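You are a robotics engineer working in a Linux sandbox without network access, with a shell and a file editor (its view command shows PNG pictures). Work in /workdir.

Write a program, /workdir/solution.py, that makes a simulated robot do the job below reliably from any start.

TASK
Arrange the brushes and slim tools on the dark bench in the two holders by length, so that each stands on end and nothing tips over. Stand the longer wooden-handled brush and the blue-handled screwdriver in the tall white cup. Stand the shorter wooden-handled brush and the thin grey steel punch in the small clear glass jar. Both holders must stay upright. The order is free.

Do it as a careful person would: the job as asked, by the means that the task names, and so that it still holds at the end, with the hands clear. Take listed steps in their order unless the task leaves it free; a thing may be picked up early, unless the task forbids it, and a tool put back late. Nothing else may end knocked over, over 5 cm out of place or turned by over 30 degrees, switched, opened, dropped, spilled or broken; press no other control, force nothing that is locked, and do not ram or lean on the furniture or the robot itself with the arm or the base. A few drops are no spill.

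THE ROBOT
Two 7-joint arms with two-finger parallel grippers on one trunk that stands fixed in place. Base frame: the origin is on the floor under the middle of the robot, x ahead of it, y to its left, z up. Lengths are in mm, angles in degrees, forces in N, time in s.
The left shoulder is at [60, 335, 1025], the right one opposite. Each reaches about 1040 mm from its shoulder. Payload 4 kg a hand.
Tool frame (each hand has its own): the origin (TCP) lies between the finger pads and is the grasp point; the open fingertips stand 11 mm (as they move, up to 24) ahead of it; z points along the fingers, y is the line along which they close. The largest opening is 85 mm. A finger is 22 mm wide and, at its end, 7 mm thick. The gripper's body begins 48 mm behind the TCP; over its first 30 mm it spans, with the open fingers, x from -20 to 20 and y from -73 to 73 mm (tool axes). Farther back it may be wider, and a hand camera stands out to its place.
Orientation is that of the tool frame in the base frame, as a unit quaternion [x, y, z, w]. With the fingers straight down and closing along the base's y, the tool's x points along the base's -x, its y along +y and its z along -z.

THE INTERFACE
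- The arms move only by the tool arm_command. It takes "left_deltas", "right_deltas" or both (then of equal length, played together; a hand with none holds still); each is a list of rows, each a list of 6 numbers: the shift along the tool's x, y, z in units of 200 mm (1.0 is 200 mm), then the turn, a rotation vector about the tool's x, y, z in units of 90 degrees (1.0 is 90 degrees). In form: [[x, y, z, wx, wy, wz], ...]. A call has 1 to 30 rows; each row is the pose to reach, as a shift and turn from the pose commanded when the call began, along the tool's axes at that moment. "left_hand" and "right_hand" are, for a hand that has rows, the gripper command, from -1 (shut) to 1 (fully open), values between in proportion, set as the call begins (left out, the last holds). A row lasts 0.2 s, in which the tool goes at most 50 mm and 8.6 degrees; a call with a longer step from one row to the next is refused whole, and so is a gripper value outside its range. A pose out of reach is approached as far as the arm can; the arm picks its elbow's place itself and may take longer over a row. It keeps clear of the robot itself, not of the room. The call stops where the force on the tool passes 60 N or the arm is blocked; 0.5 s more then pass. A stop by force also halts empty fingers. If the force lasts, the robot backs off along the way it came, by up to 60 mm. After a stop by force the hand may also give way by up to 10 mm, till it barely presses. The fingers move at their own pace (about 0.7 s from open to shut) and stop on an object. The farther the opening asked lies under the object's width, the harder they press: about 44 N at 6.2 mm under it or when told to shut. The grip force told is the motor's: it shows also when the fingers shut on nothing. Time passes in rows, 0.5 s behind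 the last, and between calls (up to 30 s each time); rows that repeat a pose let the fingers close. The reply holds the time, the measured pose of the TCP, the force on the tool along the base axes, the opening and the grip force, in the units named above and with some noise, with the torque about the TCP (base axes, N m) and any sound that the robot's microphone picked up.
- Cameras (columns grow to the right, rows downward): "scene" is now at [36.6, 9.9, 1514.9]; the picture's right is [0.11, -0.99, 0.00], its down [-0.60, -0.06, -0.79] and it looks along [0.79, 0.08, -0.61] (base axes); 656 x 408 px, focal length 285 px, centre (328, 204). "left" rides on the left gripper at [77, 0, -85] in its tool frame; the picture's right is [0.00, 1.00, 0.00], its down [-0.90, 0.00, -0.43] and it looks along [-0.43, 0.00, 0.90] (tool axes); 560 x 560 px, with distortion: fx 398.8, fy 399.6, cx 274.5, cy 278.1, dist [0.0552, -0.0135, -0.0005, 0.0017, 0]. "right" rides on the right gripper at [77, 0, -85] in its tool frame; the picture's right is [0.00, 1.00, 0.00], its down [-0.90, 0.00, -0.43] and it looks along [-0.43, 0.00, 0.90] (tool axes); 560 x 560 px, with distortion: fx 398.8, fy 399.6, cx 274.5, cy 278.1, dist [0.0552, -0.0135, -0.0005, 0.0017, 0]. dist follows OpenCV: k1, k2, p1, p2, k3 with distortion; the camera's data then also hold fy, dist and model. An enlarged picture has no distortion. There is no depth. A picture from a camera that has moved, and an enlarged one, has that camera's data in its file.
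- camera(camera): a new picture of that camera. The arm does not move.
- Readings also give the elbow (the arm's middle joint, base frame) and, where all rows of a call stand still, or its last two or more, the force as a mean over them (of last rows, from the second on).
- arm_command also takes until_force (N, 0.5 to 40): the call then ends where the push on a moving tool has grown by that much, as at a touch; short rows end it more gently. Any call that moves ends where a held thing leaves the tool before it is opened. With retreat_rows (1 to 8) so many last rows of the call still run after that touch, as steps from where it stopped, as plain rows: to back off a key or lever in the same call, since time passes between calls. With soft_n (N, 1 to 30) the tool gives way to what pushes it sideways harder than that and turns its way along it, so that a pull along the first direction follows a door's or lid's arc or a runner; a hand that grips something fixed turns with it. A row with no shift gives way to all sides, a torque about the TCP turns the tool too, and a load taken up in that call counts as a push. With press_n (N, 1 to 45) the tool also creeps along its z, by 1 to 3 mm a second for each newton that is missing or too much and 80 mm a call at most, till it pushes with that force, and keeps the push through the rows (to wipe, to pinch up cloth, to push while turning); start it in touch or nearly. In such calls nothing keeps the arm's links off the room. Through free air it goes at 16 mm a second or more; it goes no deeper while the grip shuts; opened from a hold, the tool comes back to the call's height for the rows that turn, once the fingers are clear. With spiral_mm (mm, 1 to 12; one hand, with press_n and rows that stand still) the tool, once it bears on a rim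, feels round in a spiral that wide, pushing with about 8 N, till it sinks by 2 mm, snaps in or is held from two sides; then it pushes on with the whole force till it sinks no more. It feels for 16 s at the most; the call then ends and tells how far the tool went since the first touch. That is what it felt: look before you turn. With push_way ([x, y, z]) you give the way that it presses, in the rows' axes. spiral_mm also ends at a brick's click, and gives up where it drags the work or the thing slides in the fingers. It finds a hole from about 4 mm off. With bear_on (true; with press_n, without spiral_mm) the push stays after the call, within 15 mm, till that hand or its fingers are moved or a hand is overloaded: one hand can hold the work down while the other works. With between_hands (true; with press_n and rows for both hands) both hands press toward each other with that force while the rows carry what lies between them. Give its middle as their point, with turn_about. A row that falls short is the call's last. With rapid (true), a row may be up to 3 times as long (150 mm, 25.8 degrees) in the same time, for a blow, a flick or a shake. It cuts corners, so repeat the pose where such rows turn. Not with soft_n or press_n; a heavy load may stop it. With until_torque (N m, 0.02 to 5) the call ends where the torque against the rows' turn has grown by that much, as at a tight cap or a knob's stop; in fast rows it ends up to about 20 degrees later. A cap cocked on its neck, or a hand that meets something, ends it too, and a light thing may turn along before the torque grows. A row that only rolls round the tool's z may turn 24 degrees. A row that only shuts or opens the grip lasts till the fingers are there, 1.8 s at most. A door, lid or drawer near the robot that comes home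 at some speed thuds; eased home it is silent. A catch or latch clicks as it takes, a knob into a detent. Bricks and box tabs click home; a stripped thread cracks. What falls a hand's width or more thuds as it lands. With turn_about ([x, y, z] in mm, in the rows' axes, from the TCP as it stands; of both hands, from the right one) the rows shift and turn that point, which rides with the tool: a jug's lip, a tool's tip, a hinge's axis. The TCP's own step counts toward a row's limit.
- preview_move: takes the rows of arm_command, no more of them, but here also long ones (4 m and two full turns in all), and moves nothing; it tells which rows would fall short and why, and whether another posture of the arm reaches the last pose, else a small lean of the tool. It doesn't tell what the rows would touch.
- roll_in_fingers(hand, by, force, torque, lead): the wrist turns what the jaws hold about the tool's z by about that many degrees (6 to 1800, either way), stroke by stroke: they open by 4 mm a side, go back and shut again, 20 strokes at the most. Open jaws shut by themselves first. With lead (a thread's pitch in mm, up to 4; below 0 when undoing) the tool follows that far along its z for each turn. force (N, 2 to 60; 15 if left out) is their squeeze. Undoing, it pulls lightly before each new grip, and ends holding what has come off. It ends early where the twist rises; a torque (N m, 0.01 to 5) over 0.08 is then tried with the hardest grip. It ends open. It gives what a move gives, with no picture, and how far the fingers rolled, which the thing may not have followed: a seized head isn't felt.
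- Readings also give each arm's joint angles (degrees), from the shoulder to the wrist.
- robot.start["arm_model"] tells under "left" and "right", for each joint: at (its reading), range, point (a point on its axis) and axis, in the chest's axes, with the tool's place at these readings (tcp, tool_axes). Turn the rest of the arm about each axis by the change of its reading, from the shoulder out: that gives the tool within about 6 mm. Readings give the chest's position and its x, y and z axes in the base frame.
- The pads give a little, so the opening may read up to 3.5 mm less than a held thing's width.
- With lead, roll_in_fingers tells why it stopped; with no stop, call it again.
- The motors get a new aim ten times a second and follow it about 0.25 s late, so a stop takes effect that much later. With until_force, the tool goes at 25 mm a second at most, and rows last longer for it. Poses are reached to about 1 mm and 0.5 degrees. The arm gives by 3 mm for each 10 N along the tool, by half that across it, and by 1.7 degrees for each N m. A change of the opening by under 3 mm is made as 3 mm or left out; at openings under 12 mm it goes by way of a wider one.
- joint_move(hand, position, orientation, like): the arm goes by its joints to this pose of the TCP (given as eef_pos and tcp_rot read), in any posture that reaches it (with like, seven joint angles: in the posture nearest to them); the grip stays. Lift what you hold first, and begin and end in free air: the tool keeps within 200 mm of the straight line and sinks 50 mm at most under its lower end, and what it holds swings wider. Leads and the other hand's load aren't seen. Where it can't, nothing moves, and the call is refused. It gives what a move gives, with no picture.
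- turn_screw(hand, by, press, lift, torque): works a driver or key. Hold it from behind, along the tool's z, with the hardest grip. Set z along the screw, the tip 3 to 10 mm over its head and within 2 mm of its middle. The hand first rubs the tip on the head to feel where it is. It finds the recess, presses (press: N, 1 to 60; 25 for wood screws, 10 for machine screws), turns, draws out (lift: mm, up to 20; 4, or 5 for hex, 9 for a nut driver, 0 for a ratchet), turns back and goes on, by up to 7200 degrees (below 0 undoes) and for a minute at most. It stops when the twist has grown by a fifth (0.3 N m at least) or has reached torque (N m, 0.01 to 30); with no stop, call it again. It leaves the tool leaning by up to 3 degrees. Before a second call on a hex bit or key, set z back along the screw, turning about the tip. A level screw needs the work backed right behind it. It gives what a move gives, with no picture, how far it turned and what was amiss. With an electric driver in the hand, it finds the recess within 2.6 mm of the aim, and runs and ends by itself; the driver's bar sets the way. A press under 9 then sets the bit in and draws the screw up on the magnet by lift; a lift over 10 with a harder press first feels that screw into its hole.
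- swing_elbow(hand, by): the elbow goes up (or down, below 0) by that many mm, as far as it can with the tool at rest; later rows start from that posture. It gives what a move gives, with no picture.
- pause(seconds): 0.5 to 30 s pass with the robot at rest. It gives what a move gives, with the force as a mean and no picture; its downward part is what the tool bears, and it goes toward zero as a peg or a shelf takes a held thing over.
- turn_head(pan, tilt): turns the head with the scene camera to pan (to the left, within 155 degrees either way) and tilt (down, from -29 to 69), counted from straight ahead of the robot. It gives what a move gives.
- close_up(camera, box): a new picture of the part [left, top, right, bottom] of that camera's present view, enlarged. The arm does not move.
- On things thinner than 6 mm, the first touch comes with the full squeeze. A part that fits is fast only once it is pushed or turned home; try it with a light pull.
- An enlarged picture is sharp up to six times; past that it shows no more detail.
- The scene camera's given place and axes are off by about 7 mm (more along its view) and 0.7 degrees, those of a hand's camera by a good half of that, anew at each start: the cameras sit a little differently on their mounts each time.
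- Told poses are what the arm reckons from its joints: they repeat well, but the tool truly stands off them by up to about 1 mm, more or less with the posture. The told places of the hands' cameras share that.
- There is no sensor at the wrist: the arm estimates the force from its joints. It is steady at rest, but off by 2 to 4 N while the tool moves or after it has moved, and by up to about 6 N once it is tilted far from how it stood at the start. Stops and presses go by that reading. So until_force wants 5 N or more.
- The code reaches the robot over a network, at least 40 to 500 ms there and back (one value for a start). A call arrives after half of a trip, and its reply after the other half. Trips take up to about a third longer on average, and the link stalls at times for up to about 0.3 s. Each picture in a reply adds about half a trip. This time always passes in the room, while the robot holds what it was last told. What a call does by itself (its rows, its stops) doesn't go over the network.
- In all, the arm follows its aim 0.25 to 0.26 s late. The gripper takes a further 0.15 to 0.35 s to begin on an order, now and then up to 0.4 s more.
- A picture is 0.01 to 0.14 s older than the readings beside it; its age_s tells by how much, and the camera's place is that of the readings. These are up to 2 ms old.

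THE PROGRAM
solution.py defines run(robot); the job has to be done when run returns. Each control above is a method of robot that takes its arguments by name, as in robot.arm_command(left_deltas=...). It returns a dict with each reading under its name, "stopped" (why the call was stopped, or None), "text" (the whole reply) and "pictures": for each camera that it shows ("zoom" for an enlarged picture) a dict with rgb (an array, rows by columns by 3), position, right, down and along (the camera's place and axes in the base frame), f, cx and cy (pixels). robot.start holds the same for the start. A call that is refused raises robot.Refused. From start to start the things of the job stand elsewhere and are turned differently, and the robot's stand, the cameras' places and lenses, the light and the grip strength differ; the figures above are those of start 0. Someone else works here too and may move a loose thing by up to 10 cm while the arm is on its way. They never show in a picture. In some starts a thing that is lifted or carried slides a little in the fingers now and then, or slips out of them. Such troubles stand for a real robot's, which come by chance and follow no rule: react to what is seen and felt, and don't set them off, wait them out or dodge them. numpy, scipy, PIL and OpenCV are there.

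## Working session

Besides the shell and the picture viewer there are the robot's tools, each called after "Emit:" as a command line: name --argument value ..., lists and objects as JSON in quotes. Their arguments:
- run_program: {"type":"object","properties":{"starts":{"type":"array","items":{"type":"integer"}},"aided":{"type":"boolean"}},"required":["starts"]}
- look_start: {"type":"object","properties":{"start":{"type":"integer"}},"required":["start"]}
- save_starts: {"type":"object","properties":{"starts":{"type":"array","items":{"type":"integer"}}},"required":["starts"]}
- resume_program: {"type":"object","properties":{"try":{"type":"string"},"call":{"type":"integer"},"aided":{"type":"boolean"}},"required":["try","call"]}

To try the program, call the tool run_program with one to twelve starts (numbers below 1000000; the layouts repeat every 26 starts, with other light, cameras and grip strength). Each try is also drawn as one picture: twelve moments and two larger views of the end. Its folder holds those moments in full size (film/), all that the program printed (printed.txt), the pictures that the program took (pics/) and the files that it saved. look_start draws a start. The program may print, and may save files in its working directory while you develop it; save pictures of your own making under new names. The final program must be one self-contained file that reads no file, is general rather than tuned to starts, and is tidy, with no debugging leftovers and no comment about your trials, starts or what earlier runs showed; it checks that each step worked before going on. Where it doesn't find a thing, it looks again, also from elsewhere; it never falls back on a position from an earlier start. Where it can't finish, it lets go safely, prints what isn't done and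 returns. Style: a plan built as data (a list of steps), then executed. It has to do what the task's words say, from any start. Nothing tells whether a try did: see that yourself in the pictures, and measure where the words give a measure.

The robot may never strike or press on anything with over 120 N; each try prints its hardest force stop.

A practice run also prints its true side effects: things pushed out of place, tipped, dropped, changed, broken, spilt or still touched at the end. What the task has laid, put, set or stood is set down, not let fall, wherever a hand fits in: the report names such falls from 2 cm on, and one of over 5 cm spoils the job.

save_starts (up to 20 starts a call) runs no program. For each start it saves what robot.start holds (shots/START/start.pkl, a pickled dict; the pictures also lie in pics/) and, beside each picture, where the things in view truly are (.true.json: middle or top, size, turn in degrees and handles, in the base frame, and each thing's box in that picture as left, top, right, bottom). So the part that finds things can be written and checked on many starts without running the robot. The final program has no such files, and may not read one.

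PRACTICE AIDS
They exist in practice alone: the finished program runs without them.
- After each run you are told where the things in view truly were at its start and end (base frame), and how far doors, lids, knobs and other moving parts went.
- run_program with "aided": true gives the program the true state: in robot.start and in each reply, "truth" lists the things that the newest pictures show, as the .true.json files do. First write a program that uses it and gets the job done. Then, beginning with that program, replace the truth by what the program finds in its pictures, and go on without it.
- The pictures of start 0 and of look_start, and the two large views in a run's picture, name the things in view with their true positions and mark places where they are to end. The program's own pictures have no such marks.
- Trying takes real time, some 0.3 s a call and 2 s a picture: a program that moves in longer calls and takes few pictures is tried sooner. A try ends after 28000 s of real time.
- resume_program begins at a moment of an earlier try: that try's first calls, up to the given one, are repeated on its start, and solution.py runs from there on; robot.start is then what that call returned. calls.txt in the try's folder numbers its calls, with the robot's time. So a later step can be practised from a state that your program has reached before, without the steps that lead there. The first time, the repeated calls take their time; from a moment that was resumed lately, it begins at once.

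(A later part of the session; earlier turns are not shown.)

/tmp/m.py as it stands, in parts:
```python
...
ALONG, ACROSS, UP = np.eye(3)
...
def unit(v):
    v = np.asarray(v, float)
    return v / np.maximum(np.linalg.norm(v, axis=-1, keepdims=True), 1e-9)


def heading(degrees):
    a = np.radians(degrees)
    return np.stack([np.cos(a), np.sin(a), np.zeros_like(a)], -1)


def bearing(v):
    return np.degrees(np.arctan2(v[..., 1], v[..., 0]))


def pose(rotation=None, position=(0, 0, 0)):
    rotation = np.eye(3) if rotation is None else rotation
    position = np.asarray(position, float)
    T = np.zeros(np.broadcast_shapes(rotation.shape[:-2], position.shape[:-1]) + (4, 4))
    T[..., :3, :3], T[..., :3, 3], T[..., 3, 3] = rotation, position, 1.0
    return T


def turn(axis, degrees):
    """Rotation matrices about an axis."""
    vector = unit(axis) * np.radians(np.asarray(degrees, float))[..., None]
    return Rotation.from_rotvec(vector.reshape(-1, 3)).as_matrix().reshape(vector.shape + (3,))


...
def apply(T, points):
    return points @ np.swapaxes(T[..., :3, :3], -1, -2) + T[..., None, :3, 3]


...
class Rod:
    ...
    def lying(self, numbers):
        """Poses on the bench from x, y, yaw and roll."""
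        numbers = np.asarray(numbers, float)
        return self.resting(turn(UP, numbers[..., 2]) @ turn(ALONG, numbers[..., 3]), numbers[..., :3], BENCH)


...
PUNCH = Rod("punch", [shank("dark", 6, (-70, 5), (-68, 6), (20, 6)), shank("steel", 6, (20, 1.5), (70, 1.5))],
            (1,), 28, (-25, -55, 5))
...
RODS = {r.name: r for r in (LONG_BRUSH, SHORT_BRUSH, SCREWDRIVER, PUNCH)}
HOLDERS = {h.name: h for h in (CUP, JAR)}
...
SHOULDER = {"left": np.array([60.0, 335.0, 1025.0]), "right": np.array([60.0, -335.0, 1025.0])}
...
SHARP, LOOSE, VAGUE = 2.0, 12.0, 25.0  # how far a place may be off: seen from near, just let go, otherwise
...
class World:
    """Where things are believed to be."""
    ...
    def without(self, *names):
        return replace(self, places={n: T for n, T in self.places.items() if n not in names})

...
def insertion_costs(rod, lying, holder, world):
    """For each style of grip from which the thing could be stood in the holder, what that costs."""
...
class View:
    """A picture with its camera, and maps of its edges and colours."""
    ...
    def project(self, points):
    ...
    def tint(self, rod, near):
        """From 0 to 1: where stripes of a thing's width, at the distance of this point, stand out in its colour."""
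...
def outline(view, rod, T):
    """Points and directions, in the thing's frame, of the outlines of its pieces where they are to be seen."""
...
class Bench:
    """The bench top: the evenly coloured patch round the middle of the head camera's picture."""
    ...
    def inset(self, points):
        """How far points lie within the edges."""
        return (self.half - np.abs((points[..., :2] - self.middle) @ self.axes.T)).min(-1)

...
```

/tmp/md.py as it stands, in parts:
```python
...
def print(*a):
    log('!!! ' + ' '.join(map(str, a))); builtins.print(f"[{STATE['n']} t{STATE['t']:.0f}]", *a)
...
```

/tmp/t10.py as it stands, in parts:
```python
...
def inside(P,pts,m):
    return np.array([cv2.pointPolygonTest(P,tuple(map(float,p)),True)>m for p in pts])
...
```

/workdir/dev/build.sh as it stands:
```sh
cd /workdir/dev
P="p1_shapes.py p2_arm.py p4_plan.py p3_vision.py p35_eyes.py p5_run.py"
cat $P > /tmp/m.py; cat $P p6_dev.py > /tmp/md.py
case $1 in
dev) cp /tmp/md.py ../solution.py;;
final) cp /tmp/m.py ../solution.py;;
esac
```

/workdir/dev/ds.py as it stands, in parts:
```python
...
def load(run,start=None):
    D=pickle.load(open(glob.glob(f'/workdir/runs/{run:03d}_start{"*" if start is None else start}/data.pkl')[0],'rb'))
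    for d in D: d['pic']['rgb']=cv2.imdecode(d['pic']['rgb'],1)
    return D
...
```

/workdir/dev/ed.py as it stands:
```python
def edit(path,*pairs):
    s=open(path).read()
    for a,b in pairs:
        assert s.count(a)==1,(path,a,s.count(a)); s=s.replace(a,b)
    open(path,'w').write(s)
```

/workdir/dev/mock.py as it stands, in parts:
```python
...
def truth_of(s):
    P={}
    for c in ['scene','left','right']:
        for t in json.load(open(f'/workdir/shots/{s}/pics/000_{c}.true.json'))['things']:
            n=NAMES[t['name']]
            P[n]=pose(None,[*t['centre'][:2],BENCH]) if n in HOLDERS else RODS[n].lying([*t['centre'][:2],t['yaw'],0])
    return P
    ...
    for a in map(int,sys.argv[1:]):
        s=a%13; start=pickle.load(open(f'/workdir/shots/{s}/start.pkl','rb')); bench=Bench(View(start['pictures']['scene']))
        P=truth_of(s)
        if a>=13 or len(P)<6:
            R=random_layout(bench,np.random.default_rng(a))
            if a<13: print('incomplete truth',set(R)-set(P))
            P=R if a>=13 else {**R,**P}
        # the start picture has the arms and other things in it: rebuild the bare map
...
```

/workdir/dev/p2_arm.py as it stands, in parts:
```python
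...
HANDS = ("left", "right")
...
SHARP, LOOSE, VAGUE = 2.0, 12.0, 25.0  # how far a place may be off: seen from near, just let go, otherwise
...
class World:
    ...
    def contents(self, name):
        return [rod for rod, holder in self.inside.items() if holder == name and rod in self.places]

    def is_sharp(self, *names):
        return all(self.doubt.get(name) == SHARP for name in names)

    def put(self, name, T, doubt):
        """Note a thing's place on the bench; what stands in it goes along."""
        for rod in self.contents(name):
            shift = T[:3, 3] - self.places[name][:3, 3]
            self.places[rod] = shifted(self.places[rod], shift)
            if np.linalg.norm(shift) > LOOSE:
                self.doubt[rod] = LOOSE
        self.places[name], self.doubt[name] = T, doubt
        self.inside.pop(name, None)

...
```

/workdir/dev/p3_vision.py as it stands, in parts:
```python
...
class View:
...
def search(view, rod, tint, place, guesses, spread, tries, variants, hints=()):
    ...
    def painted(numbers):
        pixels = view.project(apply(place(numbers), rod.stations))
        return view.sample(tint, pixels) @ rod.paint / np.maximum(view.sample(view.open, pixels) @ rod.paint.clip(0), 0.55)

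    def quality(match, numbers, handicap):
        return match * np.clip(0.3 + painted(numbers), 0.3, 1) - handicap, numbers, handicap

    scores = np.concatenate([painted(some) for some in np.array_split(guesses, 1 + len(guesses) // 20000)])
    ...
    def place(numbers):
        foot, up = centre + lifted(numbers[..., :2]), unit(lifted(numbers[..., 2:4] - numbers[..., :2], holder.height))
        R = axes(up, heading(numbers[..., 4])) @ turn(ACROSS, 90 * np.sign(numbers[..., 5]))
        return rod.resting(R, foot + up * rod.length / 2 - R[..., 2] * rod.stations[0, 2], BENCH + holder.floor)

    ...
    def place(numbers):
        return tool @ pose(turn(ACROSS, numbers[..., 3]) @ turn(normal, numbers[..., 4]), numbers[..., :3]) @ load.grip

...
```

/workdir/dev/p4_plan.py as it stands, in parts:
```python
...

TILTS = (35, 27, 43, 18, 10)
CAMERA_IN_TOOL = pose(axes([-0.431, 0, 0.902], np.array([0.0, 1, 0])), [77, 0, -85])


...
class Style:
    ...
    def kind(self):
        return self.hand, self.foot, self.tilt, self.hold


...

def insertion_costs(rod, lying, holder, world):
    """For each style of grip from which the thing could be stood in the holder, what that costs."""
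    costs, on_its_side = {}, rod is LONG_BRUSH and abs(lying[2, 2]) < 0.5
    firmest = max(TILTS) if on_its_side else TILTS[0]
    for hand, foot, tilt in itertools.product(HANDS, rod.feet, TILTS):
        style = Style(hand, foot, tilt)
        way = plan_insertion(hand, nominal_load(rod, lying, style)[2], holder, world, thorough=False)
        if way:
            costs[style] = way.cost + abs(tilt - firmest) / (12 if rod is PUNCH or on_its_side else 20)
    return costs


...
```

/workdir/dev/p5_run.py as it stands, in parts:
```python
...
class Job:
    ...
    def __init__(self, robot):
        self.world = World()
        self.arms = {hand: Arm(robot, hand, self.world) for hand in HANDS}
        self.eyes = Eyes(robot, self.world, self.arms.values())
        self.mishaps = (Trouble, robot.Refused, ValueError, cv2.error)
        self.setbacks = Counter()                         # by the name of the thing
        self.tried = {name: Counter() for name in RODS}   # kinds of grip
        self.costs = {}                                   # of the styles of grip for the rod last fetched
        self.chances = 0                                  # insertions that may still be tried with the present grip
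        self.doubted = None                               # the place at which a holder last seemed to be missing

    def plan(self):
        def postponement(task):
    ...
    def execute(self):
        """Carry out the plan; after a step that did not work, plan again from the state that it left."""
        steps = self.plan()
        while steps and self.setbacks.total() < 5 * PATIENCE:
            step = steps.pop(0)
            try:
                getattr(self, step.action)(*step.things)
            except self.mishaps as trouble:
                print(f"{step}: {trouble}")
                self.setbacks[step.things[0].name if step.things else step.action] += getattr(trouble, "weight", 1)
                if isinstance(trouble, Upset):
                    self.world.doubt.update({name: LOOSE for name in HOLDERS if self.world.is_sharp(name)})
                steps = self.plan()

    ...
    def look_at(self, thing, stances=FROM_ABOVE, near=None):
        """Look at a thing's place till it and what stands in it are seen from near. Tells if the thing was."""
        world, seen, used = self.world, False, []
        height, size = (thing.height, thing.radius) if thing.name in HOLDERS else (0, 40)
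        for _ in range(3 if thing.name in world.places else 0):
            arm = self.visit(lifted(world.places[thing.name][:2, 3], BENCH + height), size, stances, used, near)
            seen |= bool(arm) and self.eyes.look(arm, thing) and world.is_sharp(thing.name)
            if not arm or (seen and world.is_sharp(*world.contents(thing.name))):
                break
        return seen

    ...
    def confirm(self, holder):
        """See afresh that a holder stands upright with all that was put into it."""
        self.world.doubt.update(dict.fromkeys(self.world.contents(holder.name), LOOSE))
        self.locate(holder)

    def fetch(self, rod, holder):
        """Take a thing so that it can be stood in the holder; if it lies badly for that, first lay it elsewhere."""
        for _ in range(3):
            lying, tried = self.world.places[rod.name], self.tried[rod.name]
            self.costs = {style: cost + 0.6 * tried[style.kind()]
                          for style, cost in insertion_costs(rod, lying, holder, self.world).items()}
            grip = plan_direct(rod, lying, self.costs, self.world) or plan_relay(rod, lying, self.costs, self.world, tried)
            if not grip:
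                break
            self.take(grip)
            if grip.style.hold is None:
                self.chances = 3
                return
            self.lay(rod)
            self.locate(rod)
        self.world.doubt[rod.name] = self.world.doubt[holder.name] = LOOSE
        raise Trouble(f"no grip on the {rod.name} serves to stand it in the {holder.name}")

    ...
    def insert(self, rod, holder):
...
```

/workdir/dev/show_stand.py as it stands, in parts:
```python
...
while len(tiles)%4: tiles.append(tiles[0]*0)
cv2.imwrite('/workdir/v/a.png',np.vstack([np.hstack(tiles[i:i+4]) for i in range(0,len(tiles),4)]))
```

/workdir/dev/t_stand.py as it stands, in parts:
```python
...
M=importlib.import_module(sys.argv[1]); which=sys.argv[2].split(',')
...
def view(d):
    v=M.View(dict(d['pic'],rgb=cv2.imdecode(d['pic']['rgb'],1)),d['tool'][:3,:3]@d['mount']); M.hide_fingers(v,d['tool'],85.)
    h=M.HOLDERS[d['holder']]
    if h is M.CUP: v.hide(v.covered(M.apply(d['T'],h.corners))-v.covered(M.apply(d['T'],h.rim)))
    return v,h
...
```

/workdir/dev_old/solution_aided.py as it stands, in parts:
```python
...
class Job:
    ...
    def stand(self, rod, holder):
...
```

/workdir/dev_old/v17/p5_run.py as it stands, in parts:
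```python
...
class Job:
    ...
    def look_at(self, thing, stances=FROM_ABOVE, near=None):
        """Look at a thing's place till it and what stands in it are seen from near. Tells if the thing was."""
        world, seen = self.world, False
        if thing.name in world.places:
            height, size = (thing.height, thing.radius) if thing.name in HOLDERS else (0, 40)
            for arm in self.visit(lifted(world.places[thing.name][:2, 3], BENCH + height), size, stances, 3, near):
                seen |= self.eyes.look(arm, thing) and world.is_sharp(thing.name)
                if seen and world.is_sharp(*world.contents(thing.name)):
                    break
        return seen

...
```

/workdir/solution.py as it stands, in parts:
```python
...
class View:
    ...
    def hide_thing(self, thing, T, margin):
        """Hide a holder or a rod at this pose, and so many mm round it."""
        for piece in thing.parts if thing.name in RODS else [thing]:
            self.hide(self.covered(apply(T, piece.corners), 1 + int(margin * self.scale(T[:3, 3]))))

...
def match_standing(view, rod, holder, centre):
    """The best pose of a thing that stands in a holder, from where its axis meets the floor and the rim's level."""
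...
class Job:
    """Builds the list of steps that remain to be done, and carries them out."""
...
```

```bash
cd /workdir
cat > dev/t_block.py <<'E'
"""Recorded standing poses at every layout's holder place: can the second thing still go in?"""
import sys,pickle; sys.path[:0]=['/tmp','/workdir/dev']
from multiprocessing import Pool
from m import *
from mock import truth_of
D={d['tag']:d for d in pickle.load(open('/workdir/dev/stand.pkl','rb'))}; R=pickle.load(open('/tmp/stand_m.pkl','rb'))
def radial(p): return bearing(p-min(SHOULDER.values(),key=lambda s:np.linalg.norm(p-s)))
def one(a):
    s,first,second,holder,push=a; first,second,holder=RODS[first],RODS[second],HOLDERS[holder]
    P=truth_of(s); rng=np.random.default_rng(s)
    if holder.name not in P: return s,holder.name,None
    bench=Bench(View(pickle.load(open(f'/workdir/shots/{s}/start.pkl','rb'))['pictures']['scene'])); bad=[]; n=0
    c=P[holder.name][:3,3].copy()
    for k in range(push,0,-5):
        if bench.inset(c+k*heading(radial(c)))>holder.radius-10: c=c+k*heading(radial(c)); break
    rs=[r for r in R if r['rod']==first.name and r['n']==1]
    for i in rng.permutation(len(rs))[:20]:
        r=rs[i]; c0=D[r['tag']]['T'][:3,3]; w=World({h:P[h] for h in HOLDERS if h in P},bench=bench); w.places[holder.name]=pose(None,c)
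        w.places[first.name]=pose(turn(UP,radial(c)-radial(c0)),c)@pose(None,-c0)@r['T']; w.inside[first.name]=holder.name; w.doubt={k:SHARP for k in w.places}
        costs=insertion_costs(second,second.lying([600,0,0,0]),holder,w); n+=1
        if not costs: bad.append(r['tag'])
    empty=sorted({(k.hand[0],k.tilt) for k in insertion_costs(first,first.lying([600,0,0,0]),holder,w.without(first.name))})
    return s,holder.name,c[:2].round().tolist(),round(min(np.linalg.norm((c-x)[:2]) for x in SHOULDER.values())),f'blocked {len(bad)}/{n}',bad[:4],'first:',len(empty)
if __name__=='__main__':
    push=int(sys.argv[1]); S=list(map(int,sys.argv[2:])) or range(26)
    with Pool(2) as p:
        for o in p.imap(one,[(s,*x,push) for s in S for x in (('long brush','screwdriver','cup'),('short brush','punch','jar'))]): print(*o,flush=True)
E
OMP_NUM_THREADS=1 timeout 570 python dev/t_block.py 0
```

```text
0 cup [780.0, 150.0] 743 blocked 0/20 [] first: 9
0 jar [962.0, 172.0] 917 blocked 1/20 ['026_start107:114'] first: 4
1 cup [840.0, -198.0] 792 blocked 0/20 [] first: 7
1 jar [768.0, -40.0] 767 blocked 0/20 [] first: 10
2 cup [562.0, -71.0] 567 blocked 0/20 [] first: 10
2 jar [895.0, 270.0] 838 blocked 0/20 [] first: 6
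3 cup [885.0, -138.0] 848 blocked 0/20 [] first: 7
3 jar [681.0, 372.0] 622 blocked 0/20 [] first: 9
4 cup [767.0, 194.0] 721 blocked 0/20 [] first: 9
4 jar [585.0, 195.0] 543 blocked 0/20 [] first: 10
5 cup [695.0, -9.0] 714 blocked 0/20 [] first: 10
5 jar [503.0, 183.0] 468 blocked 0/20 [] first: 10
6 cup [962.0, -292.0] 903 blocked 0/20 [] first: 3
6 jar [836.0, -143.0] 799 blocked 0/20 [] first: 10
7 cup [618.0, 599.0] 617 blocked 0/20 [] first: 5
7 jar [306.0, 590.0] 354 blocked 0/20 [] first: 9
8 cup [625.0, -54.0] 631 blocked 0/20 [] first: 10
8 jar [754.0, -92.0] 735 blocked 0/20 [] first: 10
9 cup [934.0, -162.0] 891 blocked 0/20 [] first: 5
9 jar [828.0, 81.0] 809 blocked 0/20 [] first: 10
10 cup [864.0, -129.0] 830 blocked 0/20 [] first: 8
10 jar [969.0, 139.0] 930 blocked 0/20 [] first: 5
11 cup [806.0, -190.0] 760 blocked 0/20 [] first: 8
11 jar [809.0, 115.0] 781 blocked 0/20 [] first: 10
12 cup [577.0, -25.0] 603 blocked 0/20 [] first: 10
12 jar [811.0, 22.0] 814 blocked 0/20 [] first: 10
13 cup [917.0, -177.0] 871 blocked 0/20 [] first: 5
13 jar [923.0, -70.0] 903 blocked 0/20 [] first: 8
14 cup [911.0, -356.0] 851 blocked 0/20 [] first: 4
14 jar [934.0, -101.0] 905 blocked 0/20 [] first: 8
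15 cup [981.0, -219.0] 928 blocked 0/20 [] first: 3
15 jar [863.0, -31.0] 859 blocked 0/20 [] first: 10
16 cup [659.0, -49.0] 664 blocked 0/20 [] first: 10
16 jar [789.0, 187.0] 744 blocked 0/20 [] first: 10
17 cup [882.0, -43.0] 872 blocked 0/20 [] first: 7
17 jar [976.0, 148.0] 935 blocked 0/20 [] first: 5
18 cup [818.0, -120.0] 788 blocked 0/20 [] first: 9
18 jar [824.0, 116.0] 795 blocked 0/20 [] first: 10
19 cup [687.0, -197.0] 642 blocked 0/20 [] first: 10
19 jar [731.0, 49.0] 729 blocked 0/20 [] first: 10
20 cup [714.0, -93.0] 697 blocked 0/20 [] first: 10
20 jar [791.0, 404.0] 734 blocked 0/20 [] first: 6
21 cup [790.0, -125.0] 760 blocked 0/20 [] first: 9
21 jar [777.0, 261.0] 721 blocked 0/20 [] first: 9
22 cup [606.0, -11.0] 635 blocked 0/20 [] first: 10
22 jar [568.0, 121.0] 551 blocked 0/20 [] first: 10
23 cup [523.0, -263.0] 469 blocked 0/20 [] first: 10
23 jar [912.0, 93.0] 886 blocked 0/20 [] first: 9
24 cup [984.0, -248.0] 928 blocked 0/20 [] first: 3
24 jar [976.0, 92.0] 948 blocked 0/20 [] first: 6
25 cup [1010.0, -83.0] 983 blocked 0/20 [] first: 1
25 jar [755.0, 356.0] 695 blocked 0/20 [] first: 8
```

```bash
cd /workdir; OMP_NUM_THREADS=1 timeout 570 python dev/t_block.py 100 0 2 3 6 9 10 13 14 15 17 23 24 25
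```

```text
0 cup [877.0, 125.0] 843 blocked 0/20 [] first: 8
0 jar [1060.0, 154.0] 1017 blocked 4/20 ['026_start116:105', '016_start12:65', '026_start107:114', '026_start105:217'] first: 2
2 cup [651.0, -24.0] 667 blocked 0/20 [] first: 10
2 jar [995.0, 262.0] 938 blocked 1/20 ['020_start85:74'] first: 4
3 cup [977.0, -116.0] 943 blocked 0/20 [] first: 2
3 jar [781.0, 378.0] 722 blocked 0/20 [] first: 7
6 cup [977.0, -291.0] 918 blocked 0/20 [] first: 3
6 jar [933.0, -119.0] 899 blocked 1/20 ['026_start107:114'] first: 8
9 cup [988.0, -151.0] 946 blocked 0/20 [] first: 2
9 jar [923.0, 50.0] 909 blocked 0/20 [] first: 9
10 cup [961.0, -104.0] 930 blocked 0/20 [] first: 4
10 jar [1018.0, 128.0] 980 blocked 0/20 [] first: 3
13 cup [1015.0, -159.0] 971 blocked 0/20 [] first: 2
13 jar [1019.0, -41.0] 1003 blocked 1/20 ['019_start62:63'] first: 1
14 cup [991.0, -358.0] 931 blocked 0/20 [] first: 3
14 jar [1006.0, -82.0] 980 blocked 0/20 [] first: 4
15 cup [1050.0, -210.0] 998 blocked 0/20 [] first: 1
15 jar [957.0, 4.0] 956 blocked 0/20 [] first: 7
17 cup [882.0, -43.0] 872 blocked 0/20 [] first: 7
17 jar [976.0, 148.0] 935 blocked 0/20 [] first: 5
23 cup [622.0, -248.0] 569 blocked 0/20 [] first: 10
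23 jar [1003.0, 67.0] 981 blocked 2/20 ['017_start31:75', '026_start107:114'] first: 4
24 cup [994.0, -247.0] 938 blocked 0/20 [] first: 3
24 jar [1015.0, 82.0] 988 blocked 1/20 ['026_start116:105'] first: 3
25 cup [1039.0, -75.0] 1013 blocked 0/20 [] first: 0
25 jar [855.0, 359.0] 795 blocked 0/20 [] first: 5
```

```bash
cd /workdir; python - <<'E'
import sys; sys.path.insert(0,'dev')
from ed import edit
edit('dev/p4_plan.py',
('''def insertion_costs(rod, lying, holder, world):
    """For each style of grip from which the thing could be stood in the holder, what that costs."""
''','''def insertion_costs(rod, lying, holder, world, tilts=TILTS):
    """For each style of grip from which the thing could be stood in the holder, what that costs."""
'''),
('itertools.product(HANDS, rod.feet, TILTS):','itertools.product(HANDS, rod.feet, tilts):'),
('TILTS = (35, 27, 43, 18, 10)\n','TILTS = (35, 27, 43, 18, 10)\nFLAT_TILTS = (0, -8)  # only for a holder that is out of reach otherwise\n'))
edit('dev/p5_run.py',
('''        self.doubted = None                               # the place at which a holder last seemed to be missing
''','''        self.doubted = None                               # the place at which a holder last seemed to be missing
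        self.sights, self.shunned = {}, {}                # lines of sight to each thing: the latest, and those in vain
'''),
('''                    self.world.doubt.update({name: LOOSE for name in HOLDERS if self.world.is_sharp(name)})
''','''                    self.world.loosen(*HOLDERS, *self.world.inside)
'''),
('''        world, seen, used = self.world, False, []
''','''        world, seen = self.world, False
        used = self.sights[thing.name] = self.shunned.pop(thing.name, [])
'''),
('''        self.world.doubt.update(dict.fromkeys(self.world.contents(holder.name), LOOSE))
''','''        self.world.loosen(*self.world.contents(holder.name))
'''),
('''            self.costs = {style: cost + 0.6 * tried[style.kind()]
                          for style, cost in insertion_costs(rod, lying, holder, self.world).items()}
''','''            problem = rod, lying, holder, self.world
            costs = insertion_costs(*problem, TILTS) or insertion_costs(*problem, FLAT_TILTS)
            self.costs = {style: cost + 0.6 * tried[style.kind()] for style, cost in costs.items()}
'''),
('''        self.world.doubt[rod.name] = self.world.doubt[holder.name] = LOOSE
''','''        self.world.loosen(rod.name, holder.name, *self.world.contents(holder.name))
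        self.shunned = {name: self.sights.get(name, []) for name in (rod.name, holder.name)}
'''))
edit('dev/p4_plan.py',('def insertion_costs(rod, lying, holder, world, tilts=TILTS):','def insertion_costs(rod, lying, holder, world, tilts):'))
edit('dev/p2_arm.py',('''    def put(self, name, T, doubt):
''','''    def loosen(self, *names):
        """Have these things looked at again before their places are relied on."""
        self.doubt.update({name: LOOSE for name in names if self.is_sharp(name)})

    def put(self, name, T, doubt):
'''))
edit('dev/t_block.py',("costs=insertion_costs(second,second.lying([600,0,0,0]),holder,w);","costs=IC(second,second.lying([600,0,0,0]),holder,w);"),("for k in insertion_costs(first,","for k in IC(first,"),("def radial(p)","def IC(*a): return insertion_costs(*a,TILTS) or insertion_costs(*a,FLAT_TILTS)\ndef radial(p)"))
edit('dev/mock.py',("s=a%13; start","s=a%26; start"),("if a>=13 or len(P)<6:","if a>=26 or len(P)<6:"),("if a<13: print","if a<26: print"),("P=R if a>=13 else","P=R if a>=26 else"))
E
sh dev/build.sh none; export OMP_NUM_THREADS=1; timeout 280 python dev/t_block.py 100 0 13 24 25;  grep -n "insertion_costs" dev/*.py | cut -c1-110
```

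```text
0 cup [877.0, 125.0] 843 blocked 0/20 [] first: 8
0 jar [1060.0, 154.0] 1017 blocked 2/20 ['026_start116:105', '026_start107:114'] first: 2
13 cup [1015.0, -159.0] 971 blocked 0/20 [] first: 2
13 jar [1019.0, -41.0] 1003 blocked 1/20 ['019_start62:63'] first: 1
24 cup [994.0, -247.0] 938 blocked 0/20 [] first: 3
24 jar [1015.0, 82.0] 988 blocked 1/20 ['026_start116:105'] first: 3
25 cup [1039.0, -75.0] 1013 blocked 0/20 [] first: 2
25 jar [855.0, 359.0] 795 blocked 0/20 [] first: 5
dev/p4_plan.py:190:def insertion_costs(rod, lying, holder, world, tilts):
dev/p5_run.py:277:            costs = insertion_costs(*problem, TILTS) or insertion_costs(*problem, FLAT_TILTS
dev/t_block.py:7:def IC(*a): return insertion_costs(*a,TILTS) or insertion_costs(*a,FLAT_TILTS)
dev/t_far.py:22:    print(' costs',insertion_costs(SCREWDRIVER,lying,CUP,w))
dev/t_plan.py:17:        costs=insertion_costs(rod,L,h,w); t1=time.time()
dev/why.py:12:    costs=insertion_costs(rod,L,holder,w)
```

```bash
cd /workdir; export OMP_NUM_THREADS=1; (timeout 560 python dev/mock.py $(seq 0 2 25) > /tmp/mockA.txt 2>&1 &  timeout 560 python dev/mock.py $(seq 1 2 25) > /tmp/mockB.txt 2>&1; wait); cat /tmp/mockA.txt /tmp/mockB.txt | cut -c1-230
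```

```text
--- 0
Done: all four stand in their holders.
    short:l+1/27/0 c1.3 s12 | punch:l+1/18/0 c4.7 s5 | long :r-1/35/0 c0.8 s25 | screw:l+1/35/0 c0.4 s9 sim 497s cpu 10s
--- 2
Done: all four stand in their holders.
    short:l+1/35/0 c0.6 s12 | punch:l+1/35/0 c0.7 s6 | long :r+1/18/0 c1.4 s25 | screw:r+1/10/-12 c5.5 s8 sim 545s cpu 10s
--- 4
Done: all four stand in their holders.
    short:r+1/35/0 c0.5 s12 | punch:l-1/30/-15M-25 c2.0 | punch:l+1/35/0 c0.8 s6 | long :l-1/35/0 c0.7 s25 | screw:l+1/35/0 c0.5 s9 sim 560s cpu 12s
--- 6
Done: all four stand in their holders.
    short:l-1/35/0 c0.6 s13 | punch:l+1/35/0 c0.8 s6 | long :r-1/27/0 c1.1 s25 | screw:r+1/27/0 c1.4 s9 sim 551s cpu 8s
--- 8
Done: all four stand in their holders.
    short:r-1/18/0 c3.0 s13 | punch:l-1/30/0M-25 c1.2 | punch:r+1/35/0 c0.5 s7 | long :r-1/35/0 c0.3 s25 | screw:r+1/35/0 c0.7 s9 sim 568s cpu 15s
--- 10
Done: all four stand in their holders.
    short:l+1/35/0 c0.8 s12 | punch:l+1/27/0 c2.7 s6 | long :r+1/18/0 c1.3 s25 | screw:l+1/18/0 c2.3 s9 sim 556s cpu 8s
--- 12
Done: all four stand in their holders.
    short:l-1/35/0 c0.7 s13 | punch:l+1/10/0 c4.1 s6 | long :r+1/35/0 c0.7 s25 | screw:l+1/10/0 c2.1 s8 sim 536s cpu 11s
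--- 14
Done: all four stand in their holders.
    short:r-1/35/0 c0.5 s13 | punch:l-1/30/0M-25 c0.2 | punch:r+1/35/0 c1.3 s7 | long :r+1/35/0 c0.9 s25 | screw:r+1/27/0 c1.7 s8 sim 598s cpu 11s
--- 16
Done: all four stand in their holders.
    short:l+1/35/0 c0.6 s12 | punch:l+1/35/0 c1.0 s6 | long :r-1/35/0 c0.5 s25 | screw:l+1/27/0 c0.9 s9 sim 527s cpu 9s
--- 18
Done: all four stand in their holders.
    short:l+1/35/0 c0.4 s12 | punch:l+1/35/0 c0.5 s6 | long :r+1/35/0 c0.5 s25 | screw:r+1/35/0 c0.4 s9 sim 511s cpu 9s
--- 20
Done: all four stand in their holders.
    short:l+1/35/0 c0.6 s12 | punch:l+1/18/0 c2.0 s6 | long :r-1/35/0 c0.8 s25 | screw:r+1/35/0 c0.5 s9 sim 498s cpu 9s
--- 22
Done: all four stand in their holders.
    short:l+1/18/0 c1.6 s12 | punch:l+1/10/0 c4.1 s6 | long :r+1/15/0M0 c0.4 | long :r+1/35/0 c0.4 s25 | screw:l+1/35/0 c0.7 s10 sim 575s cpu 17s
--- 24
Done: all four stand in their holders.
    short:l+1/27/0 c1.4 s12 | punch:l+1/27/0 c1.7 s6 | long :r-1/27/12 c3.1 s25 | screw:r+1/10/0 c3.1 s8 sim 544s cpu 7s
--- 1
Done: all four stand in their holders.
    short:l+1/35/0 c0.4 s12 | punch:l+1/35/0 c0.7 s6 | long :r+1/35/0 c0.4 s25 | screw:r+1/18/0 c1.4 s9 sim 535s cpu 8s
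--- 3
Done: all four stand in their holders.
    short:l+1/35/0 c1.0 s12 | punch:l+1/35/0 c2.0 s6 | long :r+1/27/0 c1.1 s25 | screw:l+1/18/0 c1.7 s8 sim 521s cpu 7s
--- 5
Done: all four stand in their holders.
    short:r+1/27/0 c1.0 s12 | punch:l+1/35/0 c1.8 s6 | long :r+1/35/0 c0.8 s25 | screw:r+1/35/0 c0.4 s10 sim 477s cpu 9s
--- 7
Done: all four stand in their holders.
    short:l-1/27/0 c1.1 s13 | punch:l+1/35/0 c0.6 s7 | long :l-1/35/0 c0.7 s25 | screw:l+1/18/0 c1.4 s9 sim 482s cpu 8s
--- 9
Done: all four stand in their holders.
    short:l-1/35/0 c0.7 s13 | punch:r+1/35/0 c0.6 s6 | long :r+1/27/0 c1.0 s25 | screw:r+1/27/0 c2.2 s8 sim 551s cpu 9s
--- 11
Done: all four stand in their holders.
    short:l+1/35/0 c0.4 s12 | punch:l-1/45/-15M-25 c1.1 | punch:l+1/35/0 c0.6 s6 | long :r-1/35/0 c0.5 s25 | screw:l+1/27/0 c1.1 s9 sim 588s cpu 12s
--- 13
Done: all four stand in their holders.
    short:l-1/27/0 c1.1 s13 | punch:r+1/45/0M-25 c1.3 | punch:r+1/35/0 c0.9 s7 | long :r+1/35/0 c1.4 s25 | screw:r+1/27/0 c2.5 s8 sim 562s cpu 9s
--- 15
Done: all four stand in their holders.
    short:r+1/35/0 c0.6 s12 | punch:l+1/35/0 c2.4 s6 | long :r+1/18/0 c1.5 s25 | screw:r+1/18/0 c1.6 s8 sim 513s cpu 8s
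--- 17
Done: all four stand in their holders.
    short:l+1/27/0 c1.2 s12 | punch:l+1/35/0 c1.5 s6 | long :r+1/27/0 c1.1 s25 | screw:r+1/35/0 c0.8 s9 sim 524s cpu 7s
--- 19
Done: all four stand in their holders.
    short:l-1/35/0 c0.5 s13 | punch:l+1/35/0 c0.5 s7 | long :r-1/27/0 c1.1 s25 | screw:r+1/35/0 c0.8 s9 sim 486s cpu 11s
--- 21
Done: all four stand in their holders.
    short:l-1/35/0 c1.8 s13 | punch:l+1/18/0 c2.7 s7 | long :r+1/35/0 c0.6 s25 | screw:l+1/35/0 c0.7 s9 sim 532s cpu 8s
--- 23
Done: all four stand in their holders.
    short:l-1/35/0 c2.0 s13 | punch:l+1/35/0 c0.6 s7 | long :r-1/35/0 c0.4 s25 | screw:r+1/35/0 c0.4 s10 sim 539s cpu 9s
--- 25
Done: all four stand in their holders.
    short:l-1/35/0 c0.4 s13 | punch:l+1/35/0 c1.3 s7 | long :r+1/10/0 c3.4 s25 | screw:l-1/15/0M-55 c0.2 | screw:r+1/10/0 c2.5 s8 sim 577s cpu 10s
```

```bash
cd /workdir
export OMP_NUM_THREADS=1; cat > dev/t_absent.py <<'E'
"""Quality for a second thing that is NOT in the holder."""
import sys; sys.argv=['',sys.argv[1],'x']; sys.path.insert(0,'/workdir/dev')
from t_stand import *
R={r['tag']:r for r in pickle.load(open('/tmp/stand_first.pkl','rb'))}
def absent(d):
    v,h=view(d); r=R[d['tag']]; v.hide_thing(M.RODS[r['rod']],r['T'],1); rod=M.PUNCH if h is M.JAR else M.SCREWDRIVER
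    extra=[M.pose(M.turn(M.ACROSS,90),d['T'][:3,3]+[-10,0,90])] if sys.argv[1]=='m' else []
    return rod.name,d['tag'],M.match_standing(v,rod,h,d['T'][:3,3],*extra)[0]
if __name__=='__main__':
    S=[d for d in D if d['tag'] in R and d['tag']!='016_start10:191' and d['tag']!='016_start10:195']
    with Pool(2) as p: O=p.map(absent,S,2)
    for n in ('punch','screwdriver'):
        o=[x for x in O if x[0]==n]; print(n,len(o),np.percentile([x[2] for x in o],[50,90,100]).round(2),[(x[1],round(float(x[2]),2)) for x in o if x[2]>.27])
E
cp /tmp/stand_m.pkl /tmp/stand_first.pkl; timeout 280 python dev/t_absent.py m21; timeout 280 python dev/t_absent.py m
```

```text
punch 65 [0.29 0.46 0.53] [('012_start2:101', 0.38), ('012_start3:62', 0.32), ('012_start5:59', 0.41), ('012_start6:64', 0.34), ('016_start12:65', 0.29), ('016_start6:63', 0.36), ('016_start7:52', 0.44), ('016_start9:62', 0.31), ('017_start26:56', 0.29), ('017_start27:65', 0.51), ('017_start30:86', 0.39), ('017_start31:75', 0.41), ('017_start33:78', 0.37), ('018_start34:56', 0.28), ('018_start38:76', 0.28), ('018_start52:74', 0.37), ('018_start53:68', 0.45), ('019_start55:65', 0.52), ('019_start56:64', 0.52), ('019_start57:68', 0.31), ('019_start58:66', 0.36), ('019_start59:51', 0.29), ('019_start60:55', 0.28), ('019_start78:65', 0.29), ('019_start79:67', 0.43), ('020_start104:58', 0.32), ('020_start80:80', 0.33), ('020_start81:64', 0.47), ('020_start82:58', 0.42), ('020_start85:74', 0.39), ('020_start86:77', 0.45), ('020_start87:64', 0.39), ('020_start90:70', 0.32), ('026_start105:217', 0.43), ('026_start107:114', 0.53), ('026_start108:62', 0.38), ('026_start109:61', 0.47), ('026_start113:73', 0.48)]
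screwdriver 73 [0.11 0.14 0.18] []
punch 65 [0.31 0.47 0.55] [('012_start2:101', 0.38), ('012_start3:62', 0.41), ('012_start4:56', 0.27), ('012_start5:59', 0.31), ('012_start6:64', 0.34), ('016_start12:65', 0.29), ('016_start6:63', 0.37), ('016_start7:52', 0.44), ('016_start9:62', 0.31), ('017_start26:56', 0.29), ('017_start27:65', 0.51), ('017_start28:67', 0.29), ('017_start29:77', 0.37), ('017_start30:86', 0.4), ('017_start31:75', 0.55), ('017_start33:78', 0.37), ('018_start38:76', 0.3), ('018_start52:74', 0.37), ('018_start53:68', 0.45), ('019_start55:65', 0.54), ('019_start56:64', 0.34), ('019_start57:68', 0.34), ('019_start58:66', 0.36), ('019_start59:51', 0.32), ('019_start60:55', 0.3), ('019_start78:65', 0.28), ('019_start79:67', 0.44), ('020_start104:58', 0.32), ('020_start80:80', 0.34), ('020_start81:64', 0.47), ('020_start82:58', 0.42), ('020_start85:74', 0.39), ('020_start86:77', 0.45), ('020_start87:64', 0.39), ('020_start90:70', 0.32), ('026_start105:217', 0.43), ('026_start107:114', 0.53), ('026_start108:62', 0.47), ('026_start109:61', 0.47), ('026_start113:73', 0.48)]
screwdriver 73 [0.11 0.15 0.18] []
```

```bash
cd /workdir; export OMP_NUM_THREADS=1; timeout 575 python dev/t_stand.py m 'long brush,short brush,punch,screwdriver' all | cut -c1-900
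```

```text
(no output)
```

```bash
cd /workdir; export OMP_NUM_THREADS=1
cat > dev/show_absent.py <<'E'
import sys; tags=sys.argv[1:]; sys.argv=['','m','x']; sys.path.insert(0,'/workdir/dev')
from t_stand import *
def tile(tag):
    d=next(d for d in D if d['tag']==tag); v,h=view(d)
    q,T=M.match_standing(v,M.SHORT_BRUSH,h,d['T'][:3,3],d['last'].get('short brush',M.pose(M.turn(M.ACROSS,90),d['T'][:3,3]+[0,0,90]))); v.hide_thing(M.SHORT_BRUSH,T,1)
    q,T=M.match_standing(v,M.PUNCH,h,d['T'][:3,3],d['last'].get('punch',M.pose(M.turn(M.ACROSS,90),d['T'][:3,3]+[-10,0,90])))
    rgb=cv2.imdecode(d['pic']['rgb'],1)[...,::-1]; tint=v.tint(M.PUNCH,d['T'][:3,3]+[0,0,70]); out=[]
    for src in (rgb,np.dstack([(tint*255).astype(np.uint8)]*3)):
        im=cv2.resize(src,None,fx=3,fy=3,interpolation=cv2.INTER_CUBIC); pts,_=M.outline(v,M.PUNCH,T)
        for x,y in (v.project(M.apply(T,pts))+.5)*3-.5: cv2.circle(im,(int(round(x)),int(round(y))),2,(0,255,0),-1)
        c=v.project(d['T'][:3,3][None]+[0,0,h.height])[0]*3; out.append(cv2.resize(cv2.getRectSubPix(im,(540,540),(float(c[0]),float(c[1]))),(320,320)))
    im=np.hstack(out); cv2.putText(im,f"{tag} q{q:.2f} {'punch' in d['truth']}",(5,22),0,0.7,(255,255,255),2); return im
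if __name__=='__main__':
    with Pool(2) as p: tiles=p.map(tile,tags)
    while len(tiles)%3: tiles.append(tiles[0]*0)
    cv2.imwrite('/workdir/v/a.png',np.vstack([np.hstack(tiles[i:i+3]) for i in range(0,len(tiles),3)]))
E
python dev/show_absent.py 017_start27:65 017_start31:75 019_start55:65 026_start107:114 026_start113:73 020_start81:64 016_start7:52 018_start53:68 020_start86:77 $(python - <<'E'
import pickle
D=pickle.load(open('/workdir/dev/stand.pkl','rb')); print(*[d['tag'] for d in D if len(d['truth'])==2 and 'punch' in d['truth']][3::25][:3])
E
)
```

```text
(no output)
```

View /workdir/v/a.png

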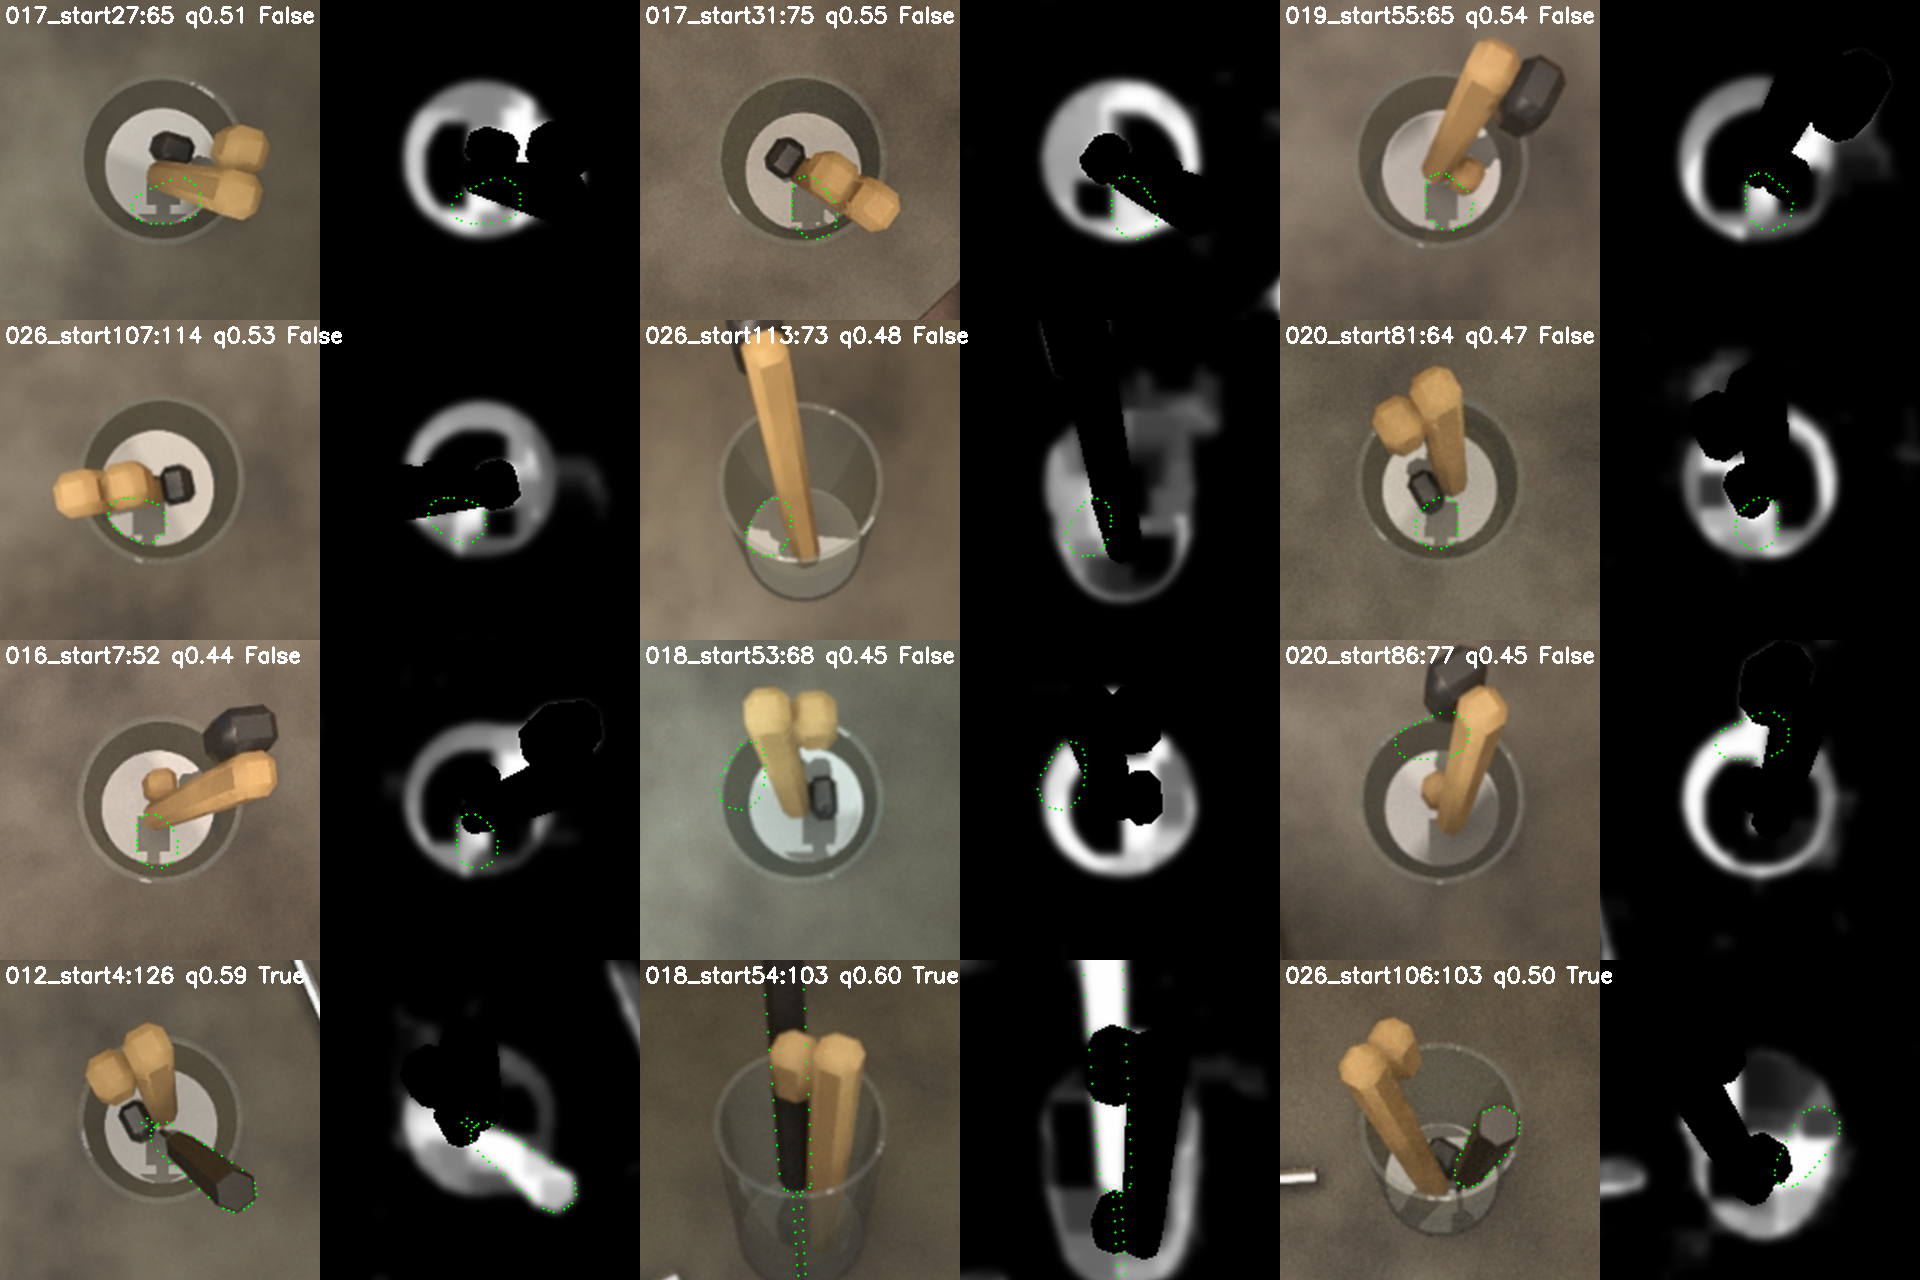

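```bash
cd /workdir; export OMP_NUM_THREADS=1; cat > dev/t_punch.py <<'E'
"""Punch in the jar: quality when present and when absent."""
import sys,os; sys.argv=['',sys.argv[1],'x']; sys.path.insert(0,'/workdir/dev')
from t_stand import *
UPRIGHT=lambda d,x=0: M.pose(M.turn(M.ACROSS,90),d['T'][:3,3]+[x,0,90])
def first(d):
    v,h=view(d); return M.match_standing(v,M.SHORT_BRUSH,h,d['T'][:3,3],d['last'].get('short brush',UPRIGHT(d)))
def punch(a):
    d,(q0,B)=a; v,h=view(d); v.hide_thing(M.SHORT_BRUSH,B,1); c=d['T'][:3,3]
    q,T=M.match_standing(v,M.PUNCH,h,c,d['last'].get('punch',UPRIGHT(d,-10))); t=d['truth'].get('punch')
    e=t and np.linalg.norm(T[:2,3]-c[:2]-t['centre'][:2]+d['near'][:2])
    return d['tag'],bool(t),q,e,np.linalg.norm(np.cross(T[:3,0],M.unit(T[:3,3]-v.origin))),np.degrees(np.arcsin(M.unit(v.origin-c-[0,0,90])[2]))
if __name__=='__main__':
    S=[d for d in D if d['holder']=='jar' and 'short brush' in d['truth']]
    with Pool(2) as p:
        if not os.path.exists('/tmp/first_jar.pkl'): pickle.dump(p.map(first,S,2),open('/tmp/first_jar.pkl','wb'))
        O=p.map(punch,list(zip(S,pickle.load(open('/tmp/first_jar.pkl','rb')))),2)
    pickle.dump(O,open('/tmp/punch.pkl','wb'))
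    for there in (True,False):
        o=sorted((x for x in O if x[1]==there),key=lambda x:x[2] if there else -x[2]); print(there,len(o),'q',np.percentile([x[2] for x in o],[0,10,25,50,75,90,100]).round(2),'>.3:',sum(x[2]>.3 for x in o))
        for x in o[:12]: print('    ',x[0],f'q{x[2]:.2f} e{x[3] or 0:.0f} sin{x[4]:.2f} elev{x[5]:.0f}')
    print('err of accepted',np.percentile([x[3] for x in O if x[1] and x[2]>.3],[50,75,90,100]).round(1))
E
python - <<'E'
import sys; sys.path.insert(0,'dev')
from ed import edit
edit('dev/p3_vision.py',('''        return match * np.clip(0.3 + painted(numbers), 0.3, 1) - handicap, numbers, handicap
''','''        if rod is PUNCH:  # seen end on, it cannot be told from the dark spots in the glass
            T = place(numbers)
            match *= min(np.linalg.norm(np.cross(T[:3, 0], unit(T[:3, 3] - view.origin))) / 0.25, 1)
        return match * np.clip(0.3 + painted(numbers), 0.3, 1) - handicap, numbers, handicap
'''))
E
sh dev/build.sh none; timeout 575 python dev/t_punch.py m
```

```text
True 77 q [0.12 0.21 0.36 0.53 0.62 0.69 0.83] >.3: 62
     019_start64:116 q0.12 e5 sin0.11 elev73
     026_start114:102 q0.15 e8 sin0.44 elev58
     018_start26:98 q0.17 e5 sin0.17 elev73
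     23:/363_left q0.17 e8 sin0.16 elev72
     020_start89:116 q0.17 e2 sin0.24 elev71
     15:264_right q0.19 e11 sin0.15 elev71
     026_start115:137 q0.19 e28 sin0.14 elev72
     13:339_right q0.20 e4 sin0.12 elev72
     018_start52:117 q0.22 e7 sin0.19 elev71
     026_start105:335 q0.22 e18 sin0.16 elev72
     026_start111:98 q0.23 e19 sin0.26 elev74
     020_start84:121 q0.26 e21 sin0.26 elev72
False 65 q [0.09 0.12 0.13 0.17 0.21 0.27 0.31] >.3: 1
     026_start108:62 q0.31 e0 sin0.21 elev88
     026_start105:217 q0.30 e0 sin0.17 elev71
     016_start8:57 q0.28 e0 sin0.22 elev89
     019_start55:65 q0.28 e0 sin0.21 elev87
     017_start31:75 q0.28 e0 sin0.17 elev87
     026_start113:73 q0.27 e0 sin0.23 elev71
     020_start82:58 q0.27 e0 sin0.22 elev88
     018_start34:56 q0.27 e0 sin0.24 elev89
     020_start86:77 q0.26 e0 sin0.31 elev88
     026_start109:61 q0.26 e0 sin0.23 elev87
     012_start4:56 q0.26 e0 sin0.23 elev88
     012_start5:59 q0.24 e0 sin0.25 elev87
err of accepted [ 5.2  8.5 11.1 15.8]
```

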